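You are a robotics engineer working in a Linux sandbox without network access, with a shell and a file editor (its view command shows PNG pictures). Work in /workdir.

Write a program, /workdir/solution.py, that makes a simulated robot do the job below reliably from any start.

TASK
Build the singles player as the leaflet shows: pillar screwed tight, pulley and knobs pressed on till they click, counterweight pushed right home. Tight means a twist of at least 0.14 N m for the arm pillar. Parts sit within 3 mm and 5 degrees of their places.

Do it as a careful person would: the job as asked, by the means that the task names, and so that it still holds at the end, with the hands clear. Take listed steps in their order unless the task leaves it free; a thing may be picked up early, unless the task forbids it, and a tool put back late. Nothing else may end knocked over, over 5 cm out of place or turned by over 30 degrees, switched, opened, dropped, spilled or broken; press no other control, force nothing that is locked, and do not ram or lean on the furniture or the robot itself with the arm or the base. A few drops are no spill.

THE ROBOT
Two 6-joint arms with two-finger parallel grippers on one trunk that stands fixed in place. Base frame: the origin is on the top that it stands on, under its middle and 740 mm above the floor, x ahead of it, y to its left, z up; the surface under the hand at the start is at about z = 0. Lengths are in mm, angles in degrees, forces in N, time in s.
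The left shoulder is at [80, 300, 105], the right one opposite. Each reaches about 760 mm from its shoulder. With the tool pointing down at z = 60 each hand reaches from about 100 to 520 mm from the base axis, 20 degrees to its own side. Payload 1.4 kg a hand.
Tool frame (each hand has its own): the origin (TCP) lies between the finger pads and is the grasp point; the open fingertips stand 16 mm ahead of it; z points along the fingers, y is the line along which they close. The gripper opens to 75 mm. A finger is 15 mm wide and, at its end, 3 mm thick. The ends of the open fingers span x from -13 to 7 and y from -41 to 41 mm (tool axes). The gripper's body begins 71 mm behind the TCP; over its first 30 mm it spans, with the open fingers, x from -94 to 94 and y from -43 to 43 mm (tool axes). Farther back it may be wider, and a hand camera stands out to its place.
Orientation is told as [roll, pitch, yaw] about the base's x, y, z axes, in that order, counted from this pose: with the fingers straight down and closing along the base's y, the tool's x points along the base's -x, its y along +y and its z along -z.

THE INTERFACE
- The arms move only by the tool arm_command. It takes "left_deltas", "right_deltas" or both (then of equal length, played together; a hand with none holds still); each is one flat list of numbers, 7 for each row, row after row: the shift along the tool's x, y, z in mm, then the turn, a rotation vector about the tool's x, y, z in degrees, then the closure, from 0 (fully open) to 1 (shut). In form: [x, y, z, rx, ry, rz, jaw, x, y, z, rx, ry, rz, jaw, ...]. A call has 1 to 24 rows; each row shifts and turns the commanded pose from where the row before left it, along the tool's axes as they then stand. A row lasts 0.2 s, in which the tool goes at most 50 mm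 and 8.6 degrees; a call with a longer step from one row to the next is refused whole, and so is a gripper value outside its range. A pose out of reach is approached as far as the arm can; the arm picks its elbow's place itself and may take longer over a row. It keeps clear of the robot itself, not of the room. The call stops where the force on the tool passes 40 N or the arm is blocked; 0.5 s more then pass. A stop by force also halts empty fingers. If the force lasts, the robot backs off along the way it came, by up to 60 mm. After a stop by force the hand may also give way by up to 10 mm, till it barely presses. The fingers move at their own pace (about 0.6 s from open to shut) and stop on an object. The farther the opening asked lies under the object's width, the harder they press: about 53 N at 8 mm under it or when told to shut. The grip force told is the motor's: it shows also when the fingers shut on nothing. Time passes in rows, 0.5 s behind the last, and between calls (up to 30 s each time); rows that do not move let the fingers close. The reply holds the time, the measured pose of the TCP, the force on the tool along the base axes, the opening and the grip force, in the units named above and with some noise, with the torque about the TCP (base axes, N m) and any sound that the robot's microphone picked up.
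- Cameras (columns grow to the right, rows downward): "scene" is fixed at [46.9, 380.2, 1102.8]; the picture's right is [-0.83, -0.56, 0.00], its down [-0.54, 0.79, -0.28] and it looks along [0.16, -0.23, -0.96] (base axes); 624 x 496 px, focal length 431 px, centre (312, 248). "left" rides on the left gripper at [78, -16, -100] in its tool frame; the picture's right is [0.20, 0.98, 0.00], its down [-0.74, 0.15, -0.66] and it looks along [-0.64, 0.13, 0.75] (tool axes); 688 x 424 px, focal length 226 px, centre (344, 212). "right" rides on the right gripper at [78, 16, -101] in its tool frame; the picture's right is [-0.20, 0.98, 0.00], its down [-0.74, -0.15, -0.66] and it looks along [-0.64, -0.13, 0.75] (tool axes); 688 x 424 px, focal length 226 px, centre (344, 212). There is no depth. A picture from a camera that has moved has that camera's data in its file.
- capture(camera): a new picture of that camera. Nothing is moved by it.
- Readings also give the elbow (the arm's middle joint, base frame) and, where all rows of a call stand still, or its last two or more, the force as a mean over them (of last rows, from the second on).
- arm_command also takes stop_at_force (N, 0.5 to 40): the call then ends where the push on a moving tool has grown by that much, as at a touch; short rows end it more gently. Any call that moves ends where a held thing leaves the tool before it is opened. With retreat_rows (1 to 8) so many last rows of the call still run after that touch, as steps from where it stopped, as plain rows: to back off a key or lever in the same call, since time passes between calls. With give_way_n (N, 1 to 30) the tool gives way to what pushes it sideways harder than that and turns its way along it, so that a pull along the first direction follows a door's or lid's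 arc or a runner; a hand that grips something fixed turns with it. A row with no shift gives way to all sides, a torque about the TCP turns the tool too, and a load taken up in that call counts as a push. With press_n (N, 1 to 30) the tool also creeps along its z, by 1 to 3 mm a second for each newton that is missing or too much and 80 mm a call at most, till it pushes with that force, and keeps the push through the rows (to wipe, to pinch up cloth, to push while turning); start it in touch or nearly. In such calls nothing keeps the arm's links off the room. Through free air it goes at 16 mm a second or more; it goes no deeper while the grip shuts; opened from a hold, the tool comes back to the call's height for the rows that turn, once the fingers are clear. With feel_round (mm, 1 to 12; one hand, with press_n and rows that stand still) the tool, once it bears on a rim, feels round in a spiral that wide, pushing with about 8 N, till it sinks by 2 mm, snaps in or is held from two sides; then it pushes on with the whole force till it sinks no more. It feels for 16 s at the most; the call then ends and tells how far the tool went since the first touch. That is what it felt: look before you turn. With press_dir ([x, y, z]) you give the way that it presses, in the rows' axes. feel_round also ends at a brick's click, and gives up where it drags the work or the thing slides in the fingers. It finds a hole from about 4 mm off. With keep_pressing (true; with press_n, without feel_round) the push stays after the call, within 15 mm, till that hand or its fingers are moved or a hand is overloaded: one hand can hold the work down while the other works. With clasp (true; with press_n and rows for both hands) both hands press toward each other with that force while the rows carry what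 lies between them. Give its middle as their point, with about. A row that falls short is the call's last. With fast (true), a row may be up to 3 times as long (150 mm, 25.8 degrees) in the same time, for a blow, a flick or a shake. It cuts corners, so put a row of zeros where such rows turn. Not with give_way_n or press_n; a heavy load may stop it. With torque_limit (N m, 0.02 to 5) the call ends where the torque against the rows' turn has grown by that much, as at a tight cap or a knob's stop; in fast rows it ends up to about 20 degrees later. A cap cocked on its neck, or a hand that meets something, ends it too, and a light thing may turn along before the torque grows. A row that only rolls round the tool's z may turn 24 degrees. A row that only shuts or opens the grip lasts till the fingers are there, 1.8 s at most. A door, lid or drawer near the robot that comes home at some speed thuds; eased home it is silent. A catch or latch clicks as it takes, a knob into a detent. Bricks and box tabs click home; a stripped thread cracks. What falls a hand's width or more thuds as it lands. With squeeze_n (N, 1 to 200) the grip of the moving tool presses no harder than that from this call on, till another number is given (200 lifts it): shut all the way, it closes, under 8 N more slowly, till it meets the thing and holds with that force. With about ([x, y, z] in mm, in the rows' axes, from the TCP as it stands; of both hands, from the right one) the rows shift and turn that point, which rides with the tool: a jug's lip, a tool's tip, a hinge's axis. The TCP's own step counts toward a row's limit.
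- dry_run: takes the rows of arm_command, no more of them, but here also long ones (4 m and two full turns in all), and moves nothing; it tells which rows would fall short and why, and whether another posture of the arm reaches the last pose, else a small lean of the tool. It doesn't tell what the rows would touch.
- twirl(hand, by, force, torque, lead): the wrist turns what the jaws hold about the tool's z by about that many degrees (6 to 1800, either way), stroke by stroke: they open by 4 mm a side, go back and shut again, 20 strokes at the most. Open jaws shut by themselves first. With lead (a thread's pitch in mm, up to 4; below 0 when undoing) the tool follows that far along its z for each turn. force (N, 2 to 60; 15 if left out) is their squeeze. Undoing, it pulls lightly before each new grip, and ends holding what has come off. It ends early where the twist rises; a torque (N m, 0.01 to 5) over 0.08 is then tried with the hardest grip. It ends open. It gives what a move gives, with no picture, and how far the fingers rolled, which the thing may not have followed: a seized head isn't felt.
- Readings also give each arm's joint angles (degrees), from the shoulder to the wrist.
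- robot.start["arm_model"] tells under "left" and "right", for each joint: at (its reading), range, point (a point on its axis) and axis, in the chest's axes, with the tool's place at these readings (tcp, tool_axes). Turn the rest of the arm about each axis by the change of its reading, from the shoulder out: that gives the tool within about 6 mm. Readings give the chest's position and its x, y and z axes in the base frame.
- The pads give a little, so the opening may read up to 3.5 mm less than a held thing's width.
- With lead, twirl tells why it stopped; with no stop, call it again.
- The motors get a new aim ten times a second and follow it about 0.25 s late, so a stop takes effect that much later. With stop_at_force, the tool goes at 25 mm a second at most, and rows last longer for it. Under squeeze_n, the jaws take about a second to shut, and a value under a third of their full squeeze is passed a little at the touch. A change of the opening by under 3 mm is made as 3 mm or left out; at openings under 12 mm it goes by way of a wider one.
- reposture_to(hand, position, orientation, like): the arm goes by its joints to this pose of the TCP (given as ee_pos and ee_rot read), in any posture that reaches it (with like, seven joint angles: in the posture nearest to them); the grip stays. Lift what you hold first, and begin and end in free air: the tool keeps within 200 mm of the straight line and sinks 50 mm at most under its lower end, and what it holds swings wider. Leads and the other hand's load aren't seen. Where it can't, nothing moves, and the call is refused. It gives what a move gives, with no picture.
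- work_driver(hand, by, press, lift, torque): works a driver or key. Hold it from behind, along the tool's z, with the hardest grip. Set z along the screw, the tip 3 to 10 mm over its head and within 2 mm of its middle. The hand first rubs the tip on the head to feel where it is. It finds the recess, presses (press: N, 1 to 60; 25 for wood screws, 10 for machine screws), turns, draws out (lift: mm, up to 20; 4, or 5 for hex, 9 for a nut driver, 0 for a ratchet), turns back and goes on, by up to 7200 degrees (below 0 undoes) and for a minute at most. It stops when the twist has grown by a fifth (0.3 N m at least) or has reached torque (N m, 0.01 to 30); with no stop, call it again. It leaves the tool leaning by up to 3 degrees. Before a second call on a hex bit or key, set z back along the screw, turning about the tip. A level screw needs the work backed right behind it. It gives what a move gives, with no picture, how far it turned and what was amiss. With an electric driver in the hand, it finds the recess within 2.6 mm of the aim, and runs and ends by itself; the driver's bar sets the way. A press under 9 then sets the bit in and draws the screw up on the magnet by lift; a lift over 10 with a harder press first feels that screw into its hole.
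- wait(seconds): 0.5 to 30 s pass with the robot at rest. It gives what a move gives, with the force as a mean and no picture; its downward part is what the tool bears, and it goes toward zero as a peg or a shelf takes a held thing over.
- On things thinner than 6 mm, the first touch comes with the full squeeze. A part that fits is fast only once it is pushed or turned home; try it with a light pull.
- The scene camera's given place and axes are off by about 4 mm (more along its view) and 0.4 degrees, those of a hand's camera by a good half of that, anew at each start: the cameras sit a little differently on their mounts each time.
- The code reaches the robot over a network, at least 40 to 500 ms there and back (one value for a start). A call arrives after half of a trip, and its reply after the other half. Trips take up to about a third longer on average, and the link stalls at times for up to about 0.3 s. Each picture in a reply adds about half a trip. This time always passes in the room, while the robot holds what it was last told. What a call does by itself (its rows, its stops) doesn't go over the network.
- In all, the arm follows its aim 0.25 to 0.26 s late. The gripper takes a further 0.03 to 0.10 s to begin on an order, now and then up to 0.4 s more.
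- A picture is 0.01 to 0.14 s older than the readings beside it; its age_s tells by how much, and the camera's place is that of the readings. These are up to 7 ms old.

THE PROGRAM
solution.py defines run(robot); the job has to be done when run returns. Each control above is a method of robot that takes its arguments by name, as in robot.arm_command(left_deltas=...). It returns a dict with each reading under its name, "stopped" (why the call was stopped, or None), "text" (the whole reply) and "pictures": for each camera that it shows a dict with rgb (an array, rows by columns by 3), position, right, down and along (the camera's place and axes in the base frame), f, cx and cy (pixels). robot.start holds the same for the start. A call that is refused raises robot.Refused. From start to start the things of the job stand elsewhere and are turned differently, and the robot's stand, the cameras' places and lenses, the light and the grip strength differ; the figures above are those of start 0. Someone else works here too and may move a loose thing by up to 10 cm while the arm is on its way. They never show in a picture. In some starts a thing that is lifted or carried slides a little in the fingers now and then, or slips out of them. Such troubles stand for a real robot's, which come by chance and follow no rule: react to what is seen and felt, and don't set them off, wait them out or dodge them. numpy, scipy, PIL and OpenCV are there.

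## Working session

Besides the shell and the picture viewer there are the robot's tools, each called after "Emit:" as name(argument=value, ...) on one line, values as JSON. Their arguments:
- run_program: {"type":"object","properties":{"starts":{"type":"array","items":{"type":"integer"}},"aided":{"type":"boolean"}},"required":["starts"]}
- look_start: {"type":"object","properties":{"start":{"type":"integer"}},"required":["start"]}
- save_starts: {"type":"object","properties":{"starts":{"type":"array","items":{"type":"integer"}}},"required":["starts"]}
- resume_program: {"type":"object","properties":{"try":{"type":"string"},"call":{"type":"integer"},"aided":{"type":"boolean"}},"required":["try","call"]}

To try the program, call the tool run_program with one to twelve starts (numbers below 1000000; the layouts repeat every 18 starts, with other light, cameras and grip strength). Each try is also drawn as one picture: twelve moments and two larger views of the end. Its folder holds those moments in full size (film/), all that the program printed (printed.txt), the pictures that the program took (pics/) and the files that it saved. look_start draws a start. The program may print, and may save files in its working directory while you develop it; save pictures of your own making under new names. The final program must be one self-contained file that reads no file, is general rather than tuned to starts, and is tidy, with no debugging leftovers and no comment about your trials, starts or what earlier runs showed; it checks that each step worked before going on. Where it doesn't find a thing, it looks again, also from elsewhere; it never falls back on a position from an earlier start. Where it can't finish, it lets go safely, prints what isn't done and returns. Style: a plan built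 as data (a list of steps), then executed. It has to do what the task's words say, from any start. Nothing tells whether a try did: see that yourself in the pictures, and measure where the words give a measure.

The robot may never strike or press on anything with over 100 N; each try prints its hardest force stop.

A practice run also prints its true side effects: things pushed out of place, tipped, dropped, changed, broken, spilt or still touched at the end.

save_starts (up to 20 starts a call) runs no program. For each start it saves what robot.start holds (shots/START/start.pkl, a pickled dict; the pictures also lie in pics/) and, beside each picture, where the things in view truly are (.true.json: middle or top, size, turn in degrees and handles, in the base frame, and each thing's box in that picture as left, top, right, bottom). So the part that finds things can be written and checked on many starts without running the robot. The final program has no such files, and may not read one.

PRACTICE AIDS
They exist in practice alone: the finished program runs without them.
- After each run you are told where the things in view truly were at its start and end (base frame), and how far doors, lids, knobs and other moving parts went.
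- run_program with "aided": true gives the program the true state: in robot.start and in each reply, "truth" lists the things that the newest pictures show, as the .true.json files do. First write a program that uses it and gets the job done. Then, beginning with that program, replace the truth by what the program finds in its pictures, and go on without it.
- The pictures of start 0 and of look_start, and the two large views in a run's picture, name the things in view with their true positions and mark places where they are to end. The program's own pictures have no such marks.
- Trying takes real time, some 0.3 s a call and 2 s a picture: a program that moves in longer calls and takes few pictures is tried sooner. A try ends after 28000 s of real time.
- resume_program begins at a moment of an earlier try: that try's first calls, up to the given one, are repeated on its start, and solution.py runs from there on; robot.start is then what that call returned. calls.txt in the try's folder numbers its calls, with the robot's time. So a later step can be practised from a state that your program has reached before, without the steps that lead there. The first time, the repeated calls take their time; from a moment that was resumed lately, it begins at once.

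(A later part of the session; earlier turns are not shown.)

Emit:
run_program(starts=[147,148,150,156,158,144,145,146,154,157,159,161], aided=true)

```text
start 147: the program ran to its end; ended at 2654 s after 1476 calls; force stops 1, the hardest at 40 N; side effects: none; picture: runs/027_start147/film.png
truly, at the start (base frame, mm): walnut plinth middle [277.0, 135.0, 51.0], turned 167.0 degrees; brass bearing middle [141.0, 356.0, 10.0], turned -169.0 degrees; platter hub middle [216.0, 367.0, 18.0], turned -124.0 degrees; idler wheel middle [220.0, -204.0, 17.0], turned 6.0 degrees; spoked platter middle [401.0, 446.0, 13.0], turned -70.0 degrees; singles adapter middle [162.0, -80.0, 15.0], turned 154.0 degrees; arm rest middle [400.0, -235.0, 32.0], turned -90.0 degrees; tone arm middle [308.0, -89.0, 19.0], turned -90.0 degrees; counterweight middle [305.0, -165.0, 23.0], turned -90.0 degrees; motor pulley middle [138.0, 464.0, 8.0], turned 88.0 degrees; arm pillar middle [447.0, -153.0, 21.0], turned 72.0 degrees; speed knob middle [424.0, -271.0, 17.0], turned -89.0 degrees; volume knob middle [286.0, -288.0, 17.0], turned 103.0 degrees; blue work mat middle [305.0, 110.0, 7.0], turned -90.0 degrees; singles player leaflet middle [582.0, 97.0, 133.0], turned -89.0 degrees
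truly, at the end (base frame, mm): walnut plinth middle [277.0, 135.0, 51.0], turned 167.0 degrees; platter hub middle [314.0, 122.0, 56.0], turned 148.0 degrees; idler wheel middle [336.0, 84.0, 55.0], turned 130.0 degrees; spoked platter middle [314.0, 122.0, 64.0], turned -14.0 degrees; singles adapter middle [162.0, -80.0, 15.0], turned 154.0 degrees; arm rest middle [400.0, -235.0, 32.0], turned -90.0 degrees; tone arm middle [308.0, -89.0, 19.0], turned -90.0 degrees; counterweight middle [305.0, -165.0, 23.0], turned -90.0 degrees; motor pulley middle [350.0, 63.0, 56.0], turned 62.0 degrees; arm pillar middle [447.0, -153.0, 21.0], turned 72.0 degrees; speed knob middle [424.0, -271.0, 17.0], turned -89.0 degrees; volume knob middle [286.0, -288.0, 17.0], turned 103.0 degrees; blue work mat middle [305.0, 110.0, 7.0], turned -90.0 degrees
T 124 bearing the left arm was stopped
T 131 bearing no hand can take the brass bearing to its seat
T 157 bearing the left arm was stopped
T 170 bearing no hand can take the brass bearing to its seat
T 294 bearing the brass bearing is not rightly between the fingers
T 405 bearing no hand can take the brass bearing to its seat
T 518 bearing no hand can take the brass bearing to its seat
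FAILED brass bearing 
T 553 hub the platter hub is not in its place
T 674 hub the platter hub is nowhere to be seen
T 805 hub the platter hub is nowhere to be seen
T 928 hub the platter hub is nowhere to be seen
FAILED platter hub 
T 935 pulley the motor pulley is not where it was
T 969 pulley the motor pulley has swung in the fingers
FAILED spoked platter the spoked platter is not in its place
LEFT OUT singles adapter
LEFT OUT arm pillar
LEFT OUT arm rest
LEFT OUT tone arm
LEFT OUT counterweight
LEFT OUT volume knob
LEFT OUT speed knob
calls 1476 pictures 326 wall 4224 cpu 319 sim 2653.5

start 148: the program ran to its end; ended at 1211 s after 757 calls; force stops 0; side effects: none; picture: runs/027_start148/film.png
truly, at the start (base frame, mm): walnut plinth middle [369.0, 141.0, 51.0], turned -84.0 degrees; brass bearing middle [99.0, 168.0, 5.0], turned 172.0 degrees; idler wheel middle [189.0, -157.0, 13.0], turned -165.0 degrees; spoked platter middle [439.0, 520.0, 13.0], turned 73.0 degrees; singles adapter middle [125.0, 28.0, 7.0], turned 151.0 degrees; arm rest middle [450.0, -185.0, 32.0], turned -90.0 degrees; tone arm middle [358.0, -39.0, 19.0], turned -90.0 degrees; counterweight middle [355.0, -115.0, 23.0], turned -90.0 degrees; arm pillar middle [489.0, -135.0, 21.0], turned 57.0 degrees; speed knob middle [373.0, -235.0, 17.0], turned 126.0 degrees; volume knob middle [323.0, -162.0, 17.0], turned -177.0 degrees; blue work mat middle [355.0, 160.0, 7.0], turned -90.0 degrees; singles player leaflet middle [637.0, 169.0, 133.0], turned -91.0 degrees
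truly, at the end (base frame, mm): walnut plinth middle [370.0, 141.0, 51.0], turned -84.0 degrees; platter hub middle [370.0, 180.0, 66.0], turned -104.0 degrees; idler wheel middle [398.0, 214.0, 55.0], turned 17.0 degrees; spoked platter middle [369.0, 180.0, 71.0], turned 6.0 degrees; singles adapter middle [371.0, 180.0, 83.0], turned -159.0 degrees; arm rest middle [349.0, 38.0, 70.0], turned -83.0 degrees; tone arm middle [382.0, 37.0, 89.0], turned -82.0 degrees; counterweight middle [463.0, 52.0, 90.0], turned -82.0 degrees; arm pillar middle [438.0, 48.0, 75.0], turned -173.0 degrees; speed knob middle [272.0, 243.0, 56.0], turned 131.0 degrees; volume knob middle [291.0, 88.0, 56.0], turned -156.0 degrees; blue work mat middle [355.0, 160.0, 7.0], turned -90.0 degrees
T 183 hub the left arm was stopped
calls 757 pictures 107 wall 3592 cpu 97 sim 1210.7

start 150: the program ran to its end; ended at 1275 s after 769 calls; force stops 0; side effects: none; picture: runs/027_start150/film.png
truly, at the start (base frame, mm): walnut plinth middle [358.0, 32.0, 51.0], turned 2.0 degrees; brass bearing middle [139.0, 102.0, 5.0], turned -173.0 degrees; platter hub middle [135.0, 222.0, 10.0], turned -28.0 degrees; idler wheel middle [167.0, 30.0, 9.0], turned -127.0 degrees; spoked platter middle [387.0, 353.0, 13.0], turned 4.0 degrees; singles adapter middle [197.0, -277.0, 14.0], turned 40.0 degrees; arm rest middle [450.0, -335.0, 32.0], turned -90.0 degrees; tone arm middle [358.0, -189.0, 19.0], turned -90.0 degrees; counterweight middle [355.0, -265.0, 23.0], turned -90.0 degrees; motor pulley middle [225.0, 279.0, 16.0], turned -112.0 degrees; arm pillar middle [443.0, -240.0, 21.0], turned 109.0 degrees; speed knob middle [331.0, -379.0, 17.0], turned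 -132.0 degrees; volume knob middle [315.0, -335.0, 17.0], turned -90.0 degrees; blue work mat middle [355.0, 10.0, 7.0], turned -90.0 degrees; singles player leaflet middle [629.0, -11.0, 133.0], turned -91.0 degrees
truly, at the end (base frame, mm): walnut plinth middle [358.0, 32.0, 51.0], turned 2.0 degrees; platter hub middle [320.0, 36.0, 66.0], turned 50.0 degrees; idler wheel middle [288.0, 66.0, 55.0], turned -111.0 degrees; spoked platter middle [320.0, 36.0, 71.0], turned -89.0 degrees; singles adapter middle [320.0, 36.0, 83.0], turned 24.0 degrees; arm rest middle [458.0, 4.0, 71.0], turned 1.0 degrees; tone arm middle [461.0, 37.0, 89.0], turned 0.0 degrees; counterweight middle [456.0, 119.0, 90.0], turned 0.0 degrees; arm pillar middle [456.0, 94.0, 75.0], turned -163.0 degrees; speed knob middle [249.0, -57.0, 56.0], turned -72.0 degrees; volume knob middle [406.0, -50.0, 56.0], turned -58.0 degrees
T 619 counterweight the right arm cannot reach there
calls 769 pictures 116 wall 3585 cpu 86 sim 1274.8

start 156: the program ran to its end; ended at 1349 s after 799 calls; force stops 0; side effects: none; picture: runs/027_start156/film.png
truly, at the start (base frame, mm): walnut plinth middle [340.0, 160.0, 51.0], turned -90.0 degrees; brass bearing middle [212.0, 358.0, 13.0], turned 37.0 degrees; platter hub middle [214.0, 434.0, 18.0], turned 106.0 degrees; idler wheel middle [136.0, -60.0, 9.0], turned 37.0 degrees; spoked platter middle [423.0, 462.0, 13.0], turned 87.0 degrees; singles adapter middle [121.0, 206.0, 7.0], turned -19.0 degrees; arm rest middle [450.0, -185.0, 32.0], turned -90.0 degrees; tone arm middle [491.0, 103.0, 19.0], turned 179.0 degrees; counterweight middle [355.0, -115.0, 23.0], turned -90.0 degrees; motor pulley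 middle [267.0, 529.0, 16.0], turned -126.0 degrees; arm pillar middle [429.0, -66.0, 21.0], turned -131.0 degrees; speed knob middle [392.0, -223.0, 17.0], turned 83.0 degrees; volume knob middle [329.0, -240.0, 17.0], turned 126.0 degrees; blue work mat middle [355.0, 160.0, 7.0], turned -90.0 degrees; singles player leaflet middle [636.0, 189.0, 133.0], turned -92.0 degrees
truly, at the end (base frame, mm): walnut plinth middle [340.0, 160.0, 51.0], turned -90.0 degrees; spoked platter middle [345.0, 199.0, 71.0], turned 90.0 degrees; arm rest middle [309.0, 60.0, 70.0], turned -89.0 degrees; tone arm middle [341.0, 55.0, 89.0], turned -89.0 degrees; counterweight middle [423.0, 61.0, 90.0], turned 91.0 degrees; arm pillar middle [398.0, 60.0, 75.0], turned -161.0 degrees; speed knob middle [254.0, 272.0, 56.0], turned -176.0 degrees; blue work mat middle [355.0, 160.0, 7.0], turned -90.0 degrees
T 582 counterweight the counterweight is not where it was
calls 799 pictures 121 wall 3644 cpu 101 sim 1349.1

start 158: the program ran to its end; ended at 1115 s after 704 calls; force stops 0; side effects: none; picture: runs/027_start158/film.png
truly, at the start (base frame, mm): walnut plinth middle [372.0, 258.0, 51.0], turned -169.0 degrees; idler wheel middle [216.0, -102.0, 17.0], turned 156.0 degrees; spoked platter middle [409.0, 607.0, 13.0], turned 64.0 degrees; singles adapter middle [151.0, -14.0, 7.0], turned -118.0 degrees; arm rest middle [450.0, -85.0, 32.0], turned -90.0 degrees; tone arm middle [358.0, 61.0, 19.0], turned -90.0 degrees; counterweight middle [355.0, -15.0, 23.0], turned -90.0 degrees; arm pillar middle [419.0, 3.0, 21.0], turned -43.0 degrees; speed knob middle [387.0, -100.0, 17.0], turned 12.0 degrees; volume knob middle [310.0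, -116.0, 17.0], turned 82.0 degrees; blue work mat middle [355.0, 260.0, 7.0], turned -90.0 degrees; singles player leaflet middle [635.0, 260.0, 133.0], turned -90.0 degrees
truly, at the end (base frame, mm): walnut plinth middle [372.0, 258.0, 51.0], turned -169.0 degrees; platter hub middle [410.0, 260.0, 66.0], turned 22.0 degrees; idler wheel middle [446.0, 235.0, 55.0], turned -163.0 degrees; spoked platter middle [410.0, 260.0, 71.0], turned 10.0 degrees; singles adapter middle [411.0, 260.0, 83.0], turned -47.0 degrees; arm rest middle [268.0, 271.0, 70.0], turned 10.0 degrees; tone arm middle [270.0, 238.0, 89.0], turned -170.0 degrees; counterweight middle [289.0, 158.0, 90.0], turned -170.0 degrees; motor pulley middle [468.0, 221.0, 56.0], turned -126.0 degrees; arm pillar middle [285.0, 183.0, 75.0], turned -141.0 degrees; speed knob middle [467.0, 363.0, 56.0], turned 67.0 degrees; volume knob middle [313.0, 332.0, 56.0], turned 155.0 degrees; blue work mat middle [355.0, 260.0, 7.0], turned -90.0 degrees
T 162 hub the platter hub is not where it was
calls 704 pictures 107 wall 3197 cpu 87 sim 1114.5

start 144: the program ran to its end; ended at 1152 s after 746 calls; force stops 0; side effects: none; picture: runs/027_start144/film.png
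truly, at the start (base frame, mm): walnut plinth middle [340.0, 160.0, 51.0], turned -90.0 degrees; platter hub middle [140.0, 534.0, 10.0], turned -26.0 degrees; idler wheel middle [207.0, -134.0, 17.0], turned 159.0 degrees; spoked platter middle [418.0, 526.0, 13.0], turned 24.0 degrees; singles adapter middle [146.0, 47.0, 7.0], turned -59.0 degrees; arm rest middle [450.0, -185.0, 32.0], turned -90.0 degrees; tone arm middle [358.0, -39.0, 19.0], turned -90.0 degrees; counterweight middle [355.0, -115.0, 23.0], turned -90.0 degrees; motor pulley middle [190.0, 457.0, 8.0], turned -87.0 degrees; arm pillar middle [492.0, -108.0, 21.0], turned 32.0 degrees; speed knob middle [337.0, -229.0, 17.0], turned -25.0 degrees; volume knob middle [287.0, -237.0, 17.0], turned 62.0 degrees; blue work mat middle [355.0, 160.0, 7.0], turned -90.0 degrees; singles player leaflet middle [644.0, 170.0, 133.0], turned -90.0 degrees
truly, at the end (base frame, mm): walnut plinth middle [341.0, 160.0, 51.0], turned -90.0 degrees; brass bearing middle [346.0, 198.0, 51.0], turned -81.0 degrees; platter hub middle [346.0, 198.0, 66.0], turned -117.0 degrees; idler wheel middle [377.0, 229.0, 55.0], turned -96.0 degrees; spoked platter middle [345.0, 198.0, 71.0], turned 0.0 degrees; singles adapter middle [346.0, 199.0, 83.0], turned -13.0 degrees; arm rest middle [309.0, 60.0, 70.0], turned -91.0 degrees; tone arm middle [341.0, 57.0, 89.0], turned -91.0 degrees; counterweight middle [423.0, 60.0, 90.0], turned -90.0 degrees; motor pulley middle [395.0, 248.0, 56.0], turned -101.0 degrees; arm pillar middle [399.0, 60.0, 75.0], turned -48.0 degrees; speed knob middle [255.0, 273.0, 56.0], turned 79.0 degrees; blue work mat middle [355.0, 160.0, 7.0], turned -90.0 degrees
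T 234 pulley the left arm was stopped
calls 746 pictures 113 wall 3361 cpu 91 sim 1151.9

start 145: the program ran to its end; ended at 1354 s after 724 calls; force stops 0; side effects: none; picture: runs/027_start145/film.png
truly, at the start (base frame, mm): walnut plinth middle [360.0, 252.0, 51.0], turned 10.0 degrees; platter hub middle [148.0, 536.0, 10.0], turned 19.0 degrees; idler wheel middle [146.0, -56.0, 9.0], turned -134.0 degrees; spoked platter middle [393.0, 615.0, 13.0], turned 178.0 degrees; singles adapter middle [236.0, -54.0, 15.0], turned 39.0 degrees; arm rest middle [450.0, -85.0, 32.0], turned -90.0 degrees; tone arm middle [358.0, 61.0, 19.0], turned -90.0 degrees; counterweight middle [355.0, -15.0, 23.0], turned -90.0 degrees; motor pulley middle [269.0, 595.0, 16.0], turned -109.0 degrees; arm pillar middle [491.0, 22.0, 21.0], turned 170.0 degrees; speed knob middle [387.0, -129.0, 17.0], turned -100.0 degrees; volume knob middle [338.0, -107.0, 17.0], turned 48.0 degrees; blue work mat middle [355.0, 260.0, 7.0], turned -90.0 degrees; singles player leaflet middle [639.0, 277.0, 133.0], turned -90.0 degrees
truly, at the end (base frame, mm): walnut plinth middle [361.0, 252.0, 51.0], turned 10.0 degrees; platter hub middle [323.0, 250.0, 66.0], turned -60.0 degrees; idler wheel middle [287.0, 275.0, 55.0], turned -79.0 degrees; spoked platter middle [323.0, 251.0, 71.0], turned 100.0 degrees; singles adapter middle [323.0, 250.0, 83.0], turned 94.0 degrees; arm rest middle [465.0, 237.0, 70.0], turned -170.0 degrees; tone arm middle [465.0, 270.0, 89.0], turned 11.0 degrees; counterweight middle [445.0, 350.0, 90.0], turned 11.0 degrees; arm pillar middle [450.0, 326.0, 75.0], turned 99.0 degrees; speed knob middle [265.0, 148.0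, 56.0], turned -60.0 degrees; volume knob middle [419.0, 176.0, 56.0], turned 88.0 degrees; blue work mat middle [356.0, 260.0, 7.0], turned -90.0 degrees
calls 724 pictures 109 wall 3861 cpu 87 sim 1354.2

start 146: the program ran to its end; ended at 1322 s after 735 calls; force stops 0; side effects: none; picture: runs/027_start146/film.png
truly, at the start (base frame, mm): walnut plinth middle [290.0, -190.0, 51.0], turned -90.0 degrees; brass bearing middle [64.0, 72.0, 5.0], turned -5.0 degrees; platter hub middle [40.0, -159.0, 10.0], turned 174.0 degrees; idler wheel middle [182.0, -450.0, 17.0], turned -2.0 degrees; spoked platter middle [340.0, 103.0, 13.0], turned -54.0 degrees; singles adapter middle [-28.0, -349.0, 7.0], turned 111.0 degrees; arm rest middle [400.0, -535.0, 32.0], turned -90.0 degrees; tone arm middle [308.0, -389.0, 19.0], turned -90.0 degrees; counterweight middle [305.0, -465.0, 23.0], turned -90.0 degrees; motor pulley middle [157.0, 124.0, 16.0], turned -91.0 degrees; arm pillar middle [451.0, -459.0, 21.0], turned -139.0 degrees; speed knob middle [359.0, -527.0, 17.0], turned -34.0 degrees; volume knob middle [269.0, -518.0, 17.0], turned 19.0 degrees
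truly, at the end (base frame, mm): walnut plinth middle [290.0, -190.0, 51.0], turned -90.0 degrees; brass bearing middle [295.0, -152.0, 51.0], turned -49.0 degrees; platter hub middle [295.0, -152.0, 66.0], turned 160.0 degrees; idler wheel middle [326.0, -121.0, 55.0], turned 73.0 degrees; spoked platter middle [295.0, -152.0, 71.0], turned -90.0 degrees; singles adapter middle [295.0, -152.0, 83.0], turned 139.0 degrees; arm rest middle [258.0, -290.0, 70.0], turned -89.0 degrees; tone arm middle [291.0, -295.0, 89.0], turned -89.0 degrees; counterweight middle [373.0, -289.0, 90.0], turned -89.0 degrees; arm pillar middle [348.0, -290.0, 75.0], turned -92.0 degrees; volume knob middle [206.0, -235.0, 56.0], turned 65.0 degrees; blue work mat middle [305.0, -190.0, 7.0], turned -90.0 degrees
T 164 hub the platter hub is not where it was
calls 735 pictures 110 wall 3499 cpu 101 sim 1321.5

start 154: the program ran to its end; ended at 1291 s after 747 calls; force stops 0; side effects: none; picture: runs/027_start154/film.png
truly, at the start (base frame, mm): walnut plinth middle [306.0, 195.0, 51.0], turned -164.0 degrees; brass bearing middle [217.0, 371.0, 13.0], turned 16.0 degrees; platter hub middle [92.0, 477.0, 10.0], turned -178.0 degrees; idler wheel middle [185.0, -129.0, 13.0], turned -118.0 degrees; spoked platter middle [467.0, 504.0, 13.0], turned -105.0 degrees; singles adapter middle [245.0, -43.0, 15.0], turned 63.0 degrees; arm rest middle [450.0, -185.0, 32.0], turned -90.0 degrees; tone arm middle [418.0, -30.0, 19.0], turned -91.0 degrees; counterweight middle [355.0, -115.0, 23.0], turned -90.0 degrees; motor pulley middle [227.0, 435.0, 16.0], turned 148.0 degrees; arm pillar middle [426.0, -127.0, 21.0], turned 60.0 degrees; speed knob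 middle [331.0, -230.0, 17.0], turned 41.0 degrees; volume knob middle [315.0, -185.0, 17.0], turned -90.0 degrees; blue work mat middle [355.0, 160.0, 7.0], turned -90.0 degrees; singles player leaflet middle [644.0, 153.0, 133.0], turned -90.0 degrees
truly, at the end (base frame, mm): walnut plinth middle [306.0, 195.0, 51.0], turned -164.0 degrees; platter hub middle [344.0, 200.0, 66.0], turned 78.0 degrees; idler wheel middle [383.0, 179.0, 55.0], turned -131.0 degrees; spoked platter middle [344.0, 200.0, 71.0], turned -74.0 degrees; singles adapter middle [344.0, 201.0, 83.0], turned 109.0 degrees; arm rest middle [202.0, 198.0, 70.0], turned 16.0 degrees; tone arm middle [206.0, 165.0, 89.0], turned -164.0 degrees; counterweight middle [233.0, 87.0, 90.0], turned -164.0 degrees; motor pulley middle [405.0, 167.0, 56.0], turned 90.0 degrees; arm pillar middle [226.0, 112.0, 75.0], turned -39.0 degrees; speed knob middle [390.0, 309.0, 56.0], turned 58.0 degrees; volume knob middle [240.0, 263.0, 56.0], turned 16.0 degrees; blue work mat middle [355.0, 160.0, 7.0], turned -90.0 degrees
calls 747 pictures 110 wall 3551 cpu 80 sim 1290.9

start 157: the program ran to its end; ended at 1091 s after 702 calls; force stops 0; side effects: none; picture: runs/027_start157/film.png
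truly, at the start (base frame, mm): walnut plinth middle [357.0, 252.0, 51.0], turned -11.0 degrees; brass bearing middle [205.0, 551.0, 13.0], turned -81.0 degrees; platter hub middle [139.0, 441.0, 10.0], turned 37.0 degrees; idler wheel middle [206.0, -48.0, 17.0], turned -10.0 degrees; spoked platter middle [368.0, 565.0, 13.0], turned 89.0 degrees; singles adapter middle [152.0, 73.0, 7.0], turned -145.0 degrees; arm rest middle [451.0, -89.0, 32.0], turned -90.0 degrees; tone arm middle [359.0, 56.0, 19.0], turned -90.0 degrees; counterweight middle [356.0, -19.0, 23.0], turned -90.0 degrees; motor pulley middle [54.0, 543.0, 8.0], turned 23.0 degrees; arm pillar middle [479.0, -46.0, 21.0], turned 91.0 degrees; speed knob middle [416.0, -89.0, 17.0], turned 135.0 degrees; volume knob middle [316.0, -89.0, 17.0], turned -90.0 degrees; blue work mat middle [355.0, 256.0, 7.0], turned -90.0 degrees; singles player leaflet middle [636.0, 270.0, 133.0], turned -88.0 degrees
truly, at the end (base frame, mm): walnut plinth middle [358.0, 252.0, 51.0], turned -11.0 degrees; brass bearing middle [322.0, 263.0, 51.0], turned -153.0 degrees; platter hub middle [321.0, 264.0, 66.0], turned -48.0 degrees; idler wheel middle [296.0, 300.0, 55.0], turned 8.0 degrees; spoked platter middle [320.0, 263.0, 71.0], turned 80.0 degrees; singles adapter middle [321.0, 264.0, 83.0], turned -96.0 degrees; arm rest middle [450.0, 202.0, 70.0], turned 170.0 degrees; tone arm middle [460.0, 233.0, 89.0], turned -11.0 degrees; counterweight middle [472.0, 315.0, 90.0], turned -11.0 degrees; motor pulley middle [282.0, 321.0, 56.0], turned -48.0 degrees; arm pillar middle [467.0, 290.0, 75.0], turned 50.0 degrees; speed knob middle [232.0, 188.0, 56.0], turned 168.0 degrees; volume knob middle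 [386.0, 161.0, 56.0], turned -56.0 degrees; blue work mat middle [356.0, 256.0, 7.0], turned -90.0 degrees
T 376 pillar the arm pillar did not come up
calls 702 pictures 110 wall 3195 cpu 97 sim 1090.9

start 159: the program ran to its end; ended at 1145 s after 761 calls; force stops 0; side effects: none; picture: runs/027_start159/film.png
truly, at the start (base frame, mm): walnut plinth middle [370.0, 135.0, 51.0], turned 0.0 degrees; brass bearing middle [207.0, 278.0, 13.0], turned -3.0 degrees; platter hub middle [251.0, 387.0, 18.0], turned -176.0 degrees; idler wheel middle [228.0, -154.0, 17.0], turned 100.0 degrees; spoked platter middle [468.0, 530.0, 13.0], turned 149.0 degrees; singles adapter middle [111.0, 138.0, 7.0], turned -62.0 degrees; arm rest middle [455.0, -163.0, 32.0], turned -90.0 degrees; tone arm middle [313.0, -20.0, 19.0], turned -96.0 degrees; counterweight middle [360.0, -93.0, 23.0], turned -90.0 degrees; motor pulley middle [104.0, 459.0, 8.0], turned -18.0 degrees; arm pillar middle [469.0, -120.0, 21.0], turned 120.0 degrees; speed knob middle [386.0, -134.0, 17.0], turned -135.0 degrees; volume knob middle [340.0, -217.0, 17.0], turned 124.0 degrees; blue work mat middle [361.0, 182.0, 7.0], turned -90.0 degrees; singles player leaflet middle [643.0, 50.0, 133.0], turned -91.0 degrees
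truly, at the end (base frame, mm): walnut plinth middle [370.0, 135.0, 51.0], turned 0.0 degrees; platter hub middle [332.0, 140.0, 66.0], turned 123.0 degrees; idler wheel middle [301.0, 170.0, 55.0], turned 148.0 degrees; spoked platter middle [331.0, 140.0, 71.0], turned 90.0 degrees; singles adapter middle [332.0, 140.0, 83.0], turned -31.0 degrees; arm rest middle [470.0, 104.0, 70.0], turned 0.0 degrees; tone arm middle [473.0, 136.0, 89.0], turned 0.0 degrees; counterweight middle [469.0, 219.0, 90.0], turned 0.0 degrees; arm pillar middle [470.0, 194.0, 75.0], turned 103.0 degrees; speed knob middle [259.0, 48.0, 56.0], turned -105.0 degrees; volume knob middle [416.0, 51.0, 56.0], turned 110.0 degrees; blue work mat middle [361.0, 182.0, 7.0], turned -90.0 degrees
T 599 counterweight the counterweight is not where it was
calls 761 pictures 116 wall 3397 cpu 97 sim 1144.8

start 161: the program ran to its end; ended at 1108 s after 656 calls; force stops 0; side effects: none; picture: runs/027_start161/film.png
truly, at the start (base frame, mm): walnut plinth middle [290.0, 110.0, 51.0], turned -90.0 degrees; brass bearing middle [88.0, 48.0, 5.0], turned 43.0 degrees; platter hub middle [169.0, 387.0, 18.0], turned -38.0 degrees; idler wheel middle [59.0, -99.0, 9.0], turned 146.0 degrees; spoked platter middle [337.0, 413.0, 13.0], turned 159.0 degrees; singles adapter middle [102.0, -25.0, 7.0], turned 95.0 degrees; arm rest middle [400.0, -235.0, 32.0], turned -90.0 degrees; tone arm middle [308.0, -89.0, 19.0], turned -90.0 degrees; counterweight middle [305.0, -165.0, 23.0], turned -90.0 degrees; motor pulley middle [190.0, 451.0, 16.0], turned -37.0 degrees; arm pillar middle [407.0, -144.0, 21.0], turned 63.0 degrees; speed knob middle [351.0, -210.0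, 17.0], turned -90.0 degrees; volume knob middle [283.0, -270.0, 17.0], turned -136.0 degrees; blue work mat middle [305.0, 110.0, 7.0], turned -90.0 degrees; singles player leaflet middle [583.0, 135.0, 133.0], turned -92.0 degrees
truly, at the end (base frame, mm): walnut plinth middle [291.0, 110.0, 51.0], turned -90.0 degrees; platter hub middle [296.0, 148.0, 66.0], turned -128.0 degrees; idler wheel middle [327.0, 179.0, 55.0], turned -65.0 degrees; spoked platter middle [296.0, 148.0, 71.0], turned 180.0 degrees; singles adapter middle [295.0, 148.0, 83.0], turned 155.0 degrees; arm rest middle [259.0, 10.0, 70.0], turned -89.0 degrees; tone arm middle [292.0, 5.0, 89.0], turned -90.0 degrees; counterweight middle [374.0, 10.0, 90.0], turned -90.0 degrees; motor pulley middle [345.0, 197.0, 56.0], turned -96.0 degrees; arm pillar middle [349.0, 10.0, 75.0], turned -48.0 degrees; speed knob middle [205.0, 222.0, 56.0], turned -89.0 degrees; volume knob middle [207.0, 65.0, 56.0], turned -90.0 degrees
T 265 platter the spoked platter is not where it was
calls 656 pictures 105 wall 3196 cpu 77 sim 1108.1
```

```bash
cd /workdir; sed -n '13,48p' runs/027_start147/log.txt | cut -c1-330; echo; grep -h -B2 -A1 "TROUBLE.*\(stopped\|cannot\|come up\)" runs/027_start1{48,50,44,57}/log.txt | cut -c1-330
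```

```text
gauge [ 0.16 -0.46  0.    0.    0.   -0.16] [-0.5 -0.1  0.3  0.4 -1.5  3.3  0.5  0.2  0.7  4.1  4.8  1.1  0.3 -0.5] [ 0.   0.4  0.  -1.4  0.3 -1.8  0.4  0.1  0.6 -4.5  0.9  0.9 -0.1 -0.8]
== checkpoint 107: built 0
[111 t228] plan brass bearing left to [220. 570.   4.] cost [1.6 3.1] q [-34.  12. 132.  69.  88. -19.] [-33.  21. 119.  48. 127. -79.]
   [113] arm_command : left hand out of reach, approached as far as the arm can: row 19 (row 19: the arm would meet the robot's body; short by 3.0 mm and 2.0 degrees)
[120 t242] study bearing merit [0.9  0.84] change [-2.  -0.5 -1.   1.2  8.   0. ] at [140. 356.   9.] 16  TRUE [141.0, 356.0, 10.0] yaw -169.0 tilt 22
   [124] arm_command : stopped in row 1 (left hand): the arm was blocked (hand on something outside); the commanded pose is now the measured one | STOPPED stopped in row 1 (left hand): the arm was blocked (hand on something outside); the command
[124 t248] TROUBLE brass bearing the left arm was stopped
[131 t250] TROUBLE brass bearing no hand can take the brass bearing to its seat
[144 t274] find brass bearing 3 0.76 [141. 357.   9.] 18  TRUE [141.0, 356.0, 10.0] yaw -169.0 tilt 22
[147 t274] plan brass bearing left to [220. 570.   4.] cost [4.8 3.1] q [-41.  17. 130.  70.  86. -11.] [-33.  21. 119.  48. 127. -79.]
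[153 t284] study bearing merit [0.88 0.81] change [-0.6 -0.8  0.2 -2.6  0.2  0. ] at [140. 356.   9.] 18  TRUE [141.0, 356.0, 10.0] yaw -169.0 tilt 22
   [157] arm_command : stopped in row 1 (left hand): the arm was blocked (hand on something outside); the commanded pose is now the measured one | STOPPED stopped in row 1 (left hand): the arm was blocked (hand on something outside); the command
[157 t290] TROUBLE brass bearing the left arm was stopped
[170 t310] find brass bearing 3 0.68 [138. 357.   5.] 0  TRUE [141.0, 356.0, 10.0] yaw -169.0 tilt 22
[170 t310] TROUBLE brass bearing no hand can take the brass bearing to its seat
[220 t391] find brass bearing 14 0.0  TRUE [141.0, 356.0, 10.0] yaw -169.0 tilt 22
[271 t479] find spoked platter 14 0.82 [403. 446.  13.] 0  TRUE [401.0, 446.0, 13.0] yaw -70.0 tilt 0
[271 t479] find tone arm 14 0.88 [365. -83.  19.] 0  TRUE [308.0, -89.0, 19.0] yaw -90.0 tilt 0
[271 t479] find platter hub 14 0.78 [214. 368.  13.] 0  TRUE [216.0, 367.0, 18.0] yaw -124.0 tilt 0
[271 t479] find singles adapter 14 0.86 [162. -81.  15.] 0  TRUE [162.0, -80.0, 15.0] yaw 154.0 tilt 0
[271 t479] find idler wheel 14 0.85 [ 220. -204.   17.] 0  TRUE [220.0, -204.0, 17.0] yaw 6.0 tilt 0
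[271 t479] find brass bearing 14 0.66 [141. 357.   9.] 20  TRUE [141.0, 356.0, 10.0] yaw -169.0 tilt 22
[271 t479] find volume knob 14 0.81 [ 287. -288.   17.] 0  TRUE [286.0, -288.0, 17.0] yaw 103.0 tilt 0
[271 t479] find speed knob 14 0.77 [ 424. -271.   17.] 0  TRUE [424.0, -271.0, 17.0] yaw -89.0 tilt 0
[271 t479] find motor pulley 14 0.79 [138. 466.   8.] 90  TRUE [138.0, 464.0, 8.0] yaw 88.0 tilt 90
[271 t479] find arm rest 14 0.78 [ 399. -236.   28.] 0  TRUE [400.0, -235.0, 32.0] yaw -90.0 tilt 0
[271 t479] find counterweight 14 0.74 [ 305. -165.   23.] 90  TRUE [305.0, -165.0, 23.0] yaw -90.0 tilt 90
[271 t479] find arm pillar 14 0.72 [ 460. -155.   21.] 90  TRUE [447.0, -153.0, 21.0] yaw 72.0 tilt 90
[278 t502] plan brass bearing left to [220. 570.   4.] cost [4.5 3.1] q [-24.  12. 132.  69.  94. -16.] [-33.  21. 119.  48. 127. -79.]
[284 t510] study bearing merit [0.87 0.8 ] change [-1.6  0.5  0.1  2.2  2.1  0. ] at [139. 358.   9.] 18  TRUE [141.0, 356.0, 10.0] yaw -169.0 tilt 22
   [294] arm_command squeeze_n=200 : stopped in row 1 (left hand): the force on the tool passed its limit at 40 N (the readings are from after the stop); the commanded pose is now the measured one | STOPPED stopped in row 1 (left hand): the force on the tool passed its limit at 40 N (the readings
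[294 t520] TROUBLE brass bearing the brass bearing is not rightly between the fingers
[349 t623] find brass bearing 14 0.0  TRUE [126.0, 349.0, 5.0] yaw -163.0 tilt 0
[405 t740] find spoked platter 14 0.72 [403. 445.  13.] 0  TRUE [401.0, 446.0, 13.0] yaw -70.0 tilt 0
[405 t740] find tone arm 14 0.81 [365. -85.  19.] 0  TRUE [308.0, -89.0, 19.0] yaw -90.0 tilt 0
[405 t740] find platter hub 14 0.76 [212. 368.  13.] 0  TRUE [215.0, 367.0, 18.0] yaw -123.0 tilt 0

[181 t349] study hub merit [0.85 0.78] change [ 1.8 -0.6  0.   0.   0.   0. ] at [150. 387.   5.] 0  TRUE [148.0, 386.0, 10.0] yaw 161.0 tilt 0
   [182] arm_command : left hand out of reach, approached as far as the arm can: row 1 (row 1: the arm would meet the robot's body; short by 5.0 mm and 0.0 degrees)
[183 t351] TROUBLE platter hub the left arm was stopped
[221 t354] plan platter hub left final cost [0.3 0.3] q [-24. -17. 146.  56.  96. -40.] [ 10.  12. 105.  62.  83.  90.]
--
[619 t1053]   held sup 0.78 120 slid [ 0.3 -0.1 -2.9  0.  -0.1  0. ]  TRUE rel[ 0.8 15.  31.5] yaw 3.0 tilt 89
[619 t1053]   seat sup [0.78] [-1.1 -0.2  1.2 -0.1 -0.4  0.2]
[619 t1053] TROUBLE counterweight the right arm cannot reach there
[624 t1063]   held sup 0.85 155 slid [ 0.3  0.  -3.   0.  -0.1  0. ] 
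--
[231 t415] study pulley merit [0.89 0.83] change [1.1 1.  0.  0.  0.  0. ] at [192. 458.   8.] 0  TRUE [190.0, 457.0, 8.0] yaw -87.0 tilt 0
   [233] arm_command : left hand out of reach, approached as far as the arm can: row 2 (row 2: the arm would meet the robot's body; short by 4.0 mm and 0.0 degrees)
[234 t419] TROUBLE motor pulley the left arm was stopped
[236 t422] plan motor pulley left final cost [2.2 0.1] q [-43.  -5. 133.  50.  84. -41.] [ 8. 22. 91. 64. 88. -5.]
--
[375 t602] grasp left lean 15 width -1.6 miss [ 0.6 -0.6  0.5  0.1  0.3 -0.1]
   [376] arm_command : stopped in row 5 (left hand): the held thing left the tool; the commanded pose is now the measured one | STOPPED stopped in row 5 (left hand): the held thing left the tool; the commanded pose is now the 
[376 t603] TROUBLE arm pillar the arm pillar did not come up
[391 t633] find arm pillar 3 0.74 [167.   5.  15.] 0  TRUE [167.0, 5.0, 27.0] yaw -46.0 tilt 0
```

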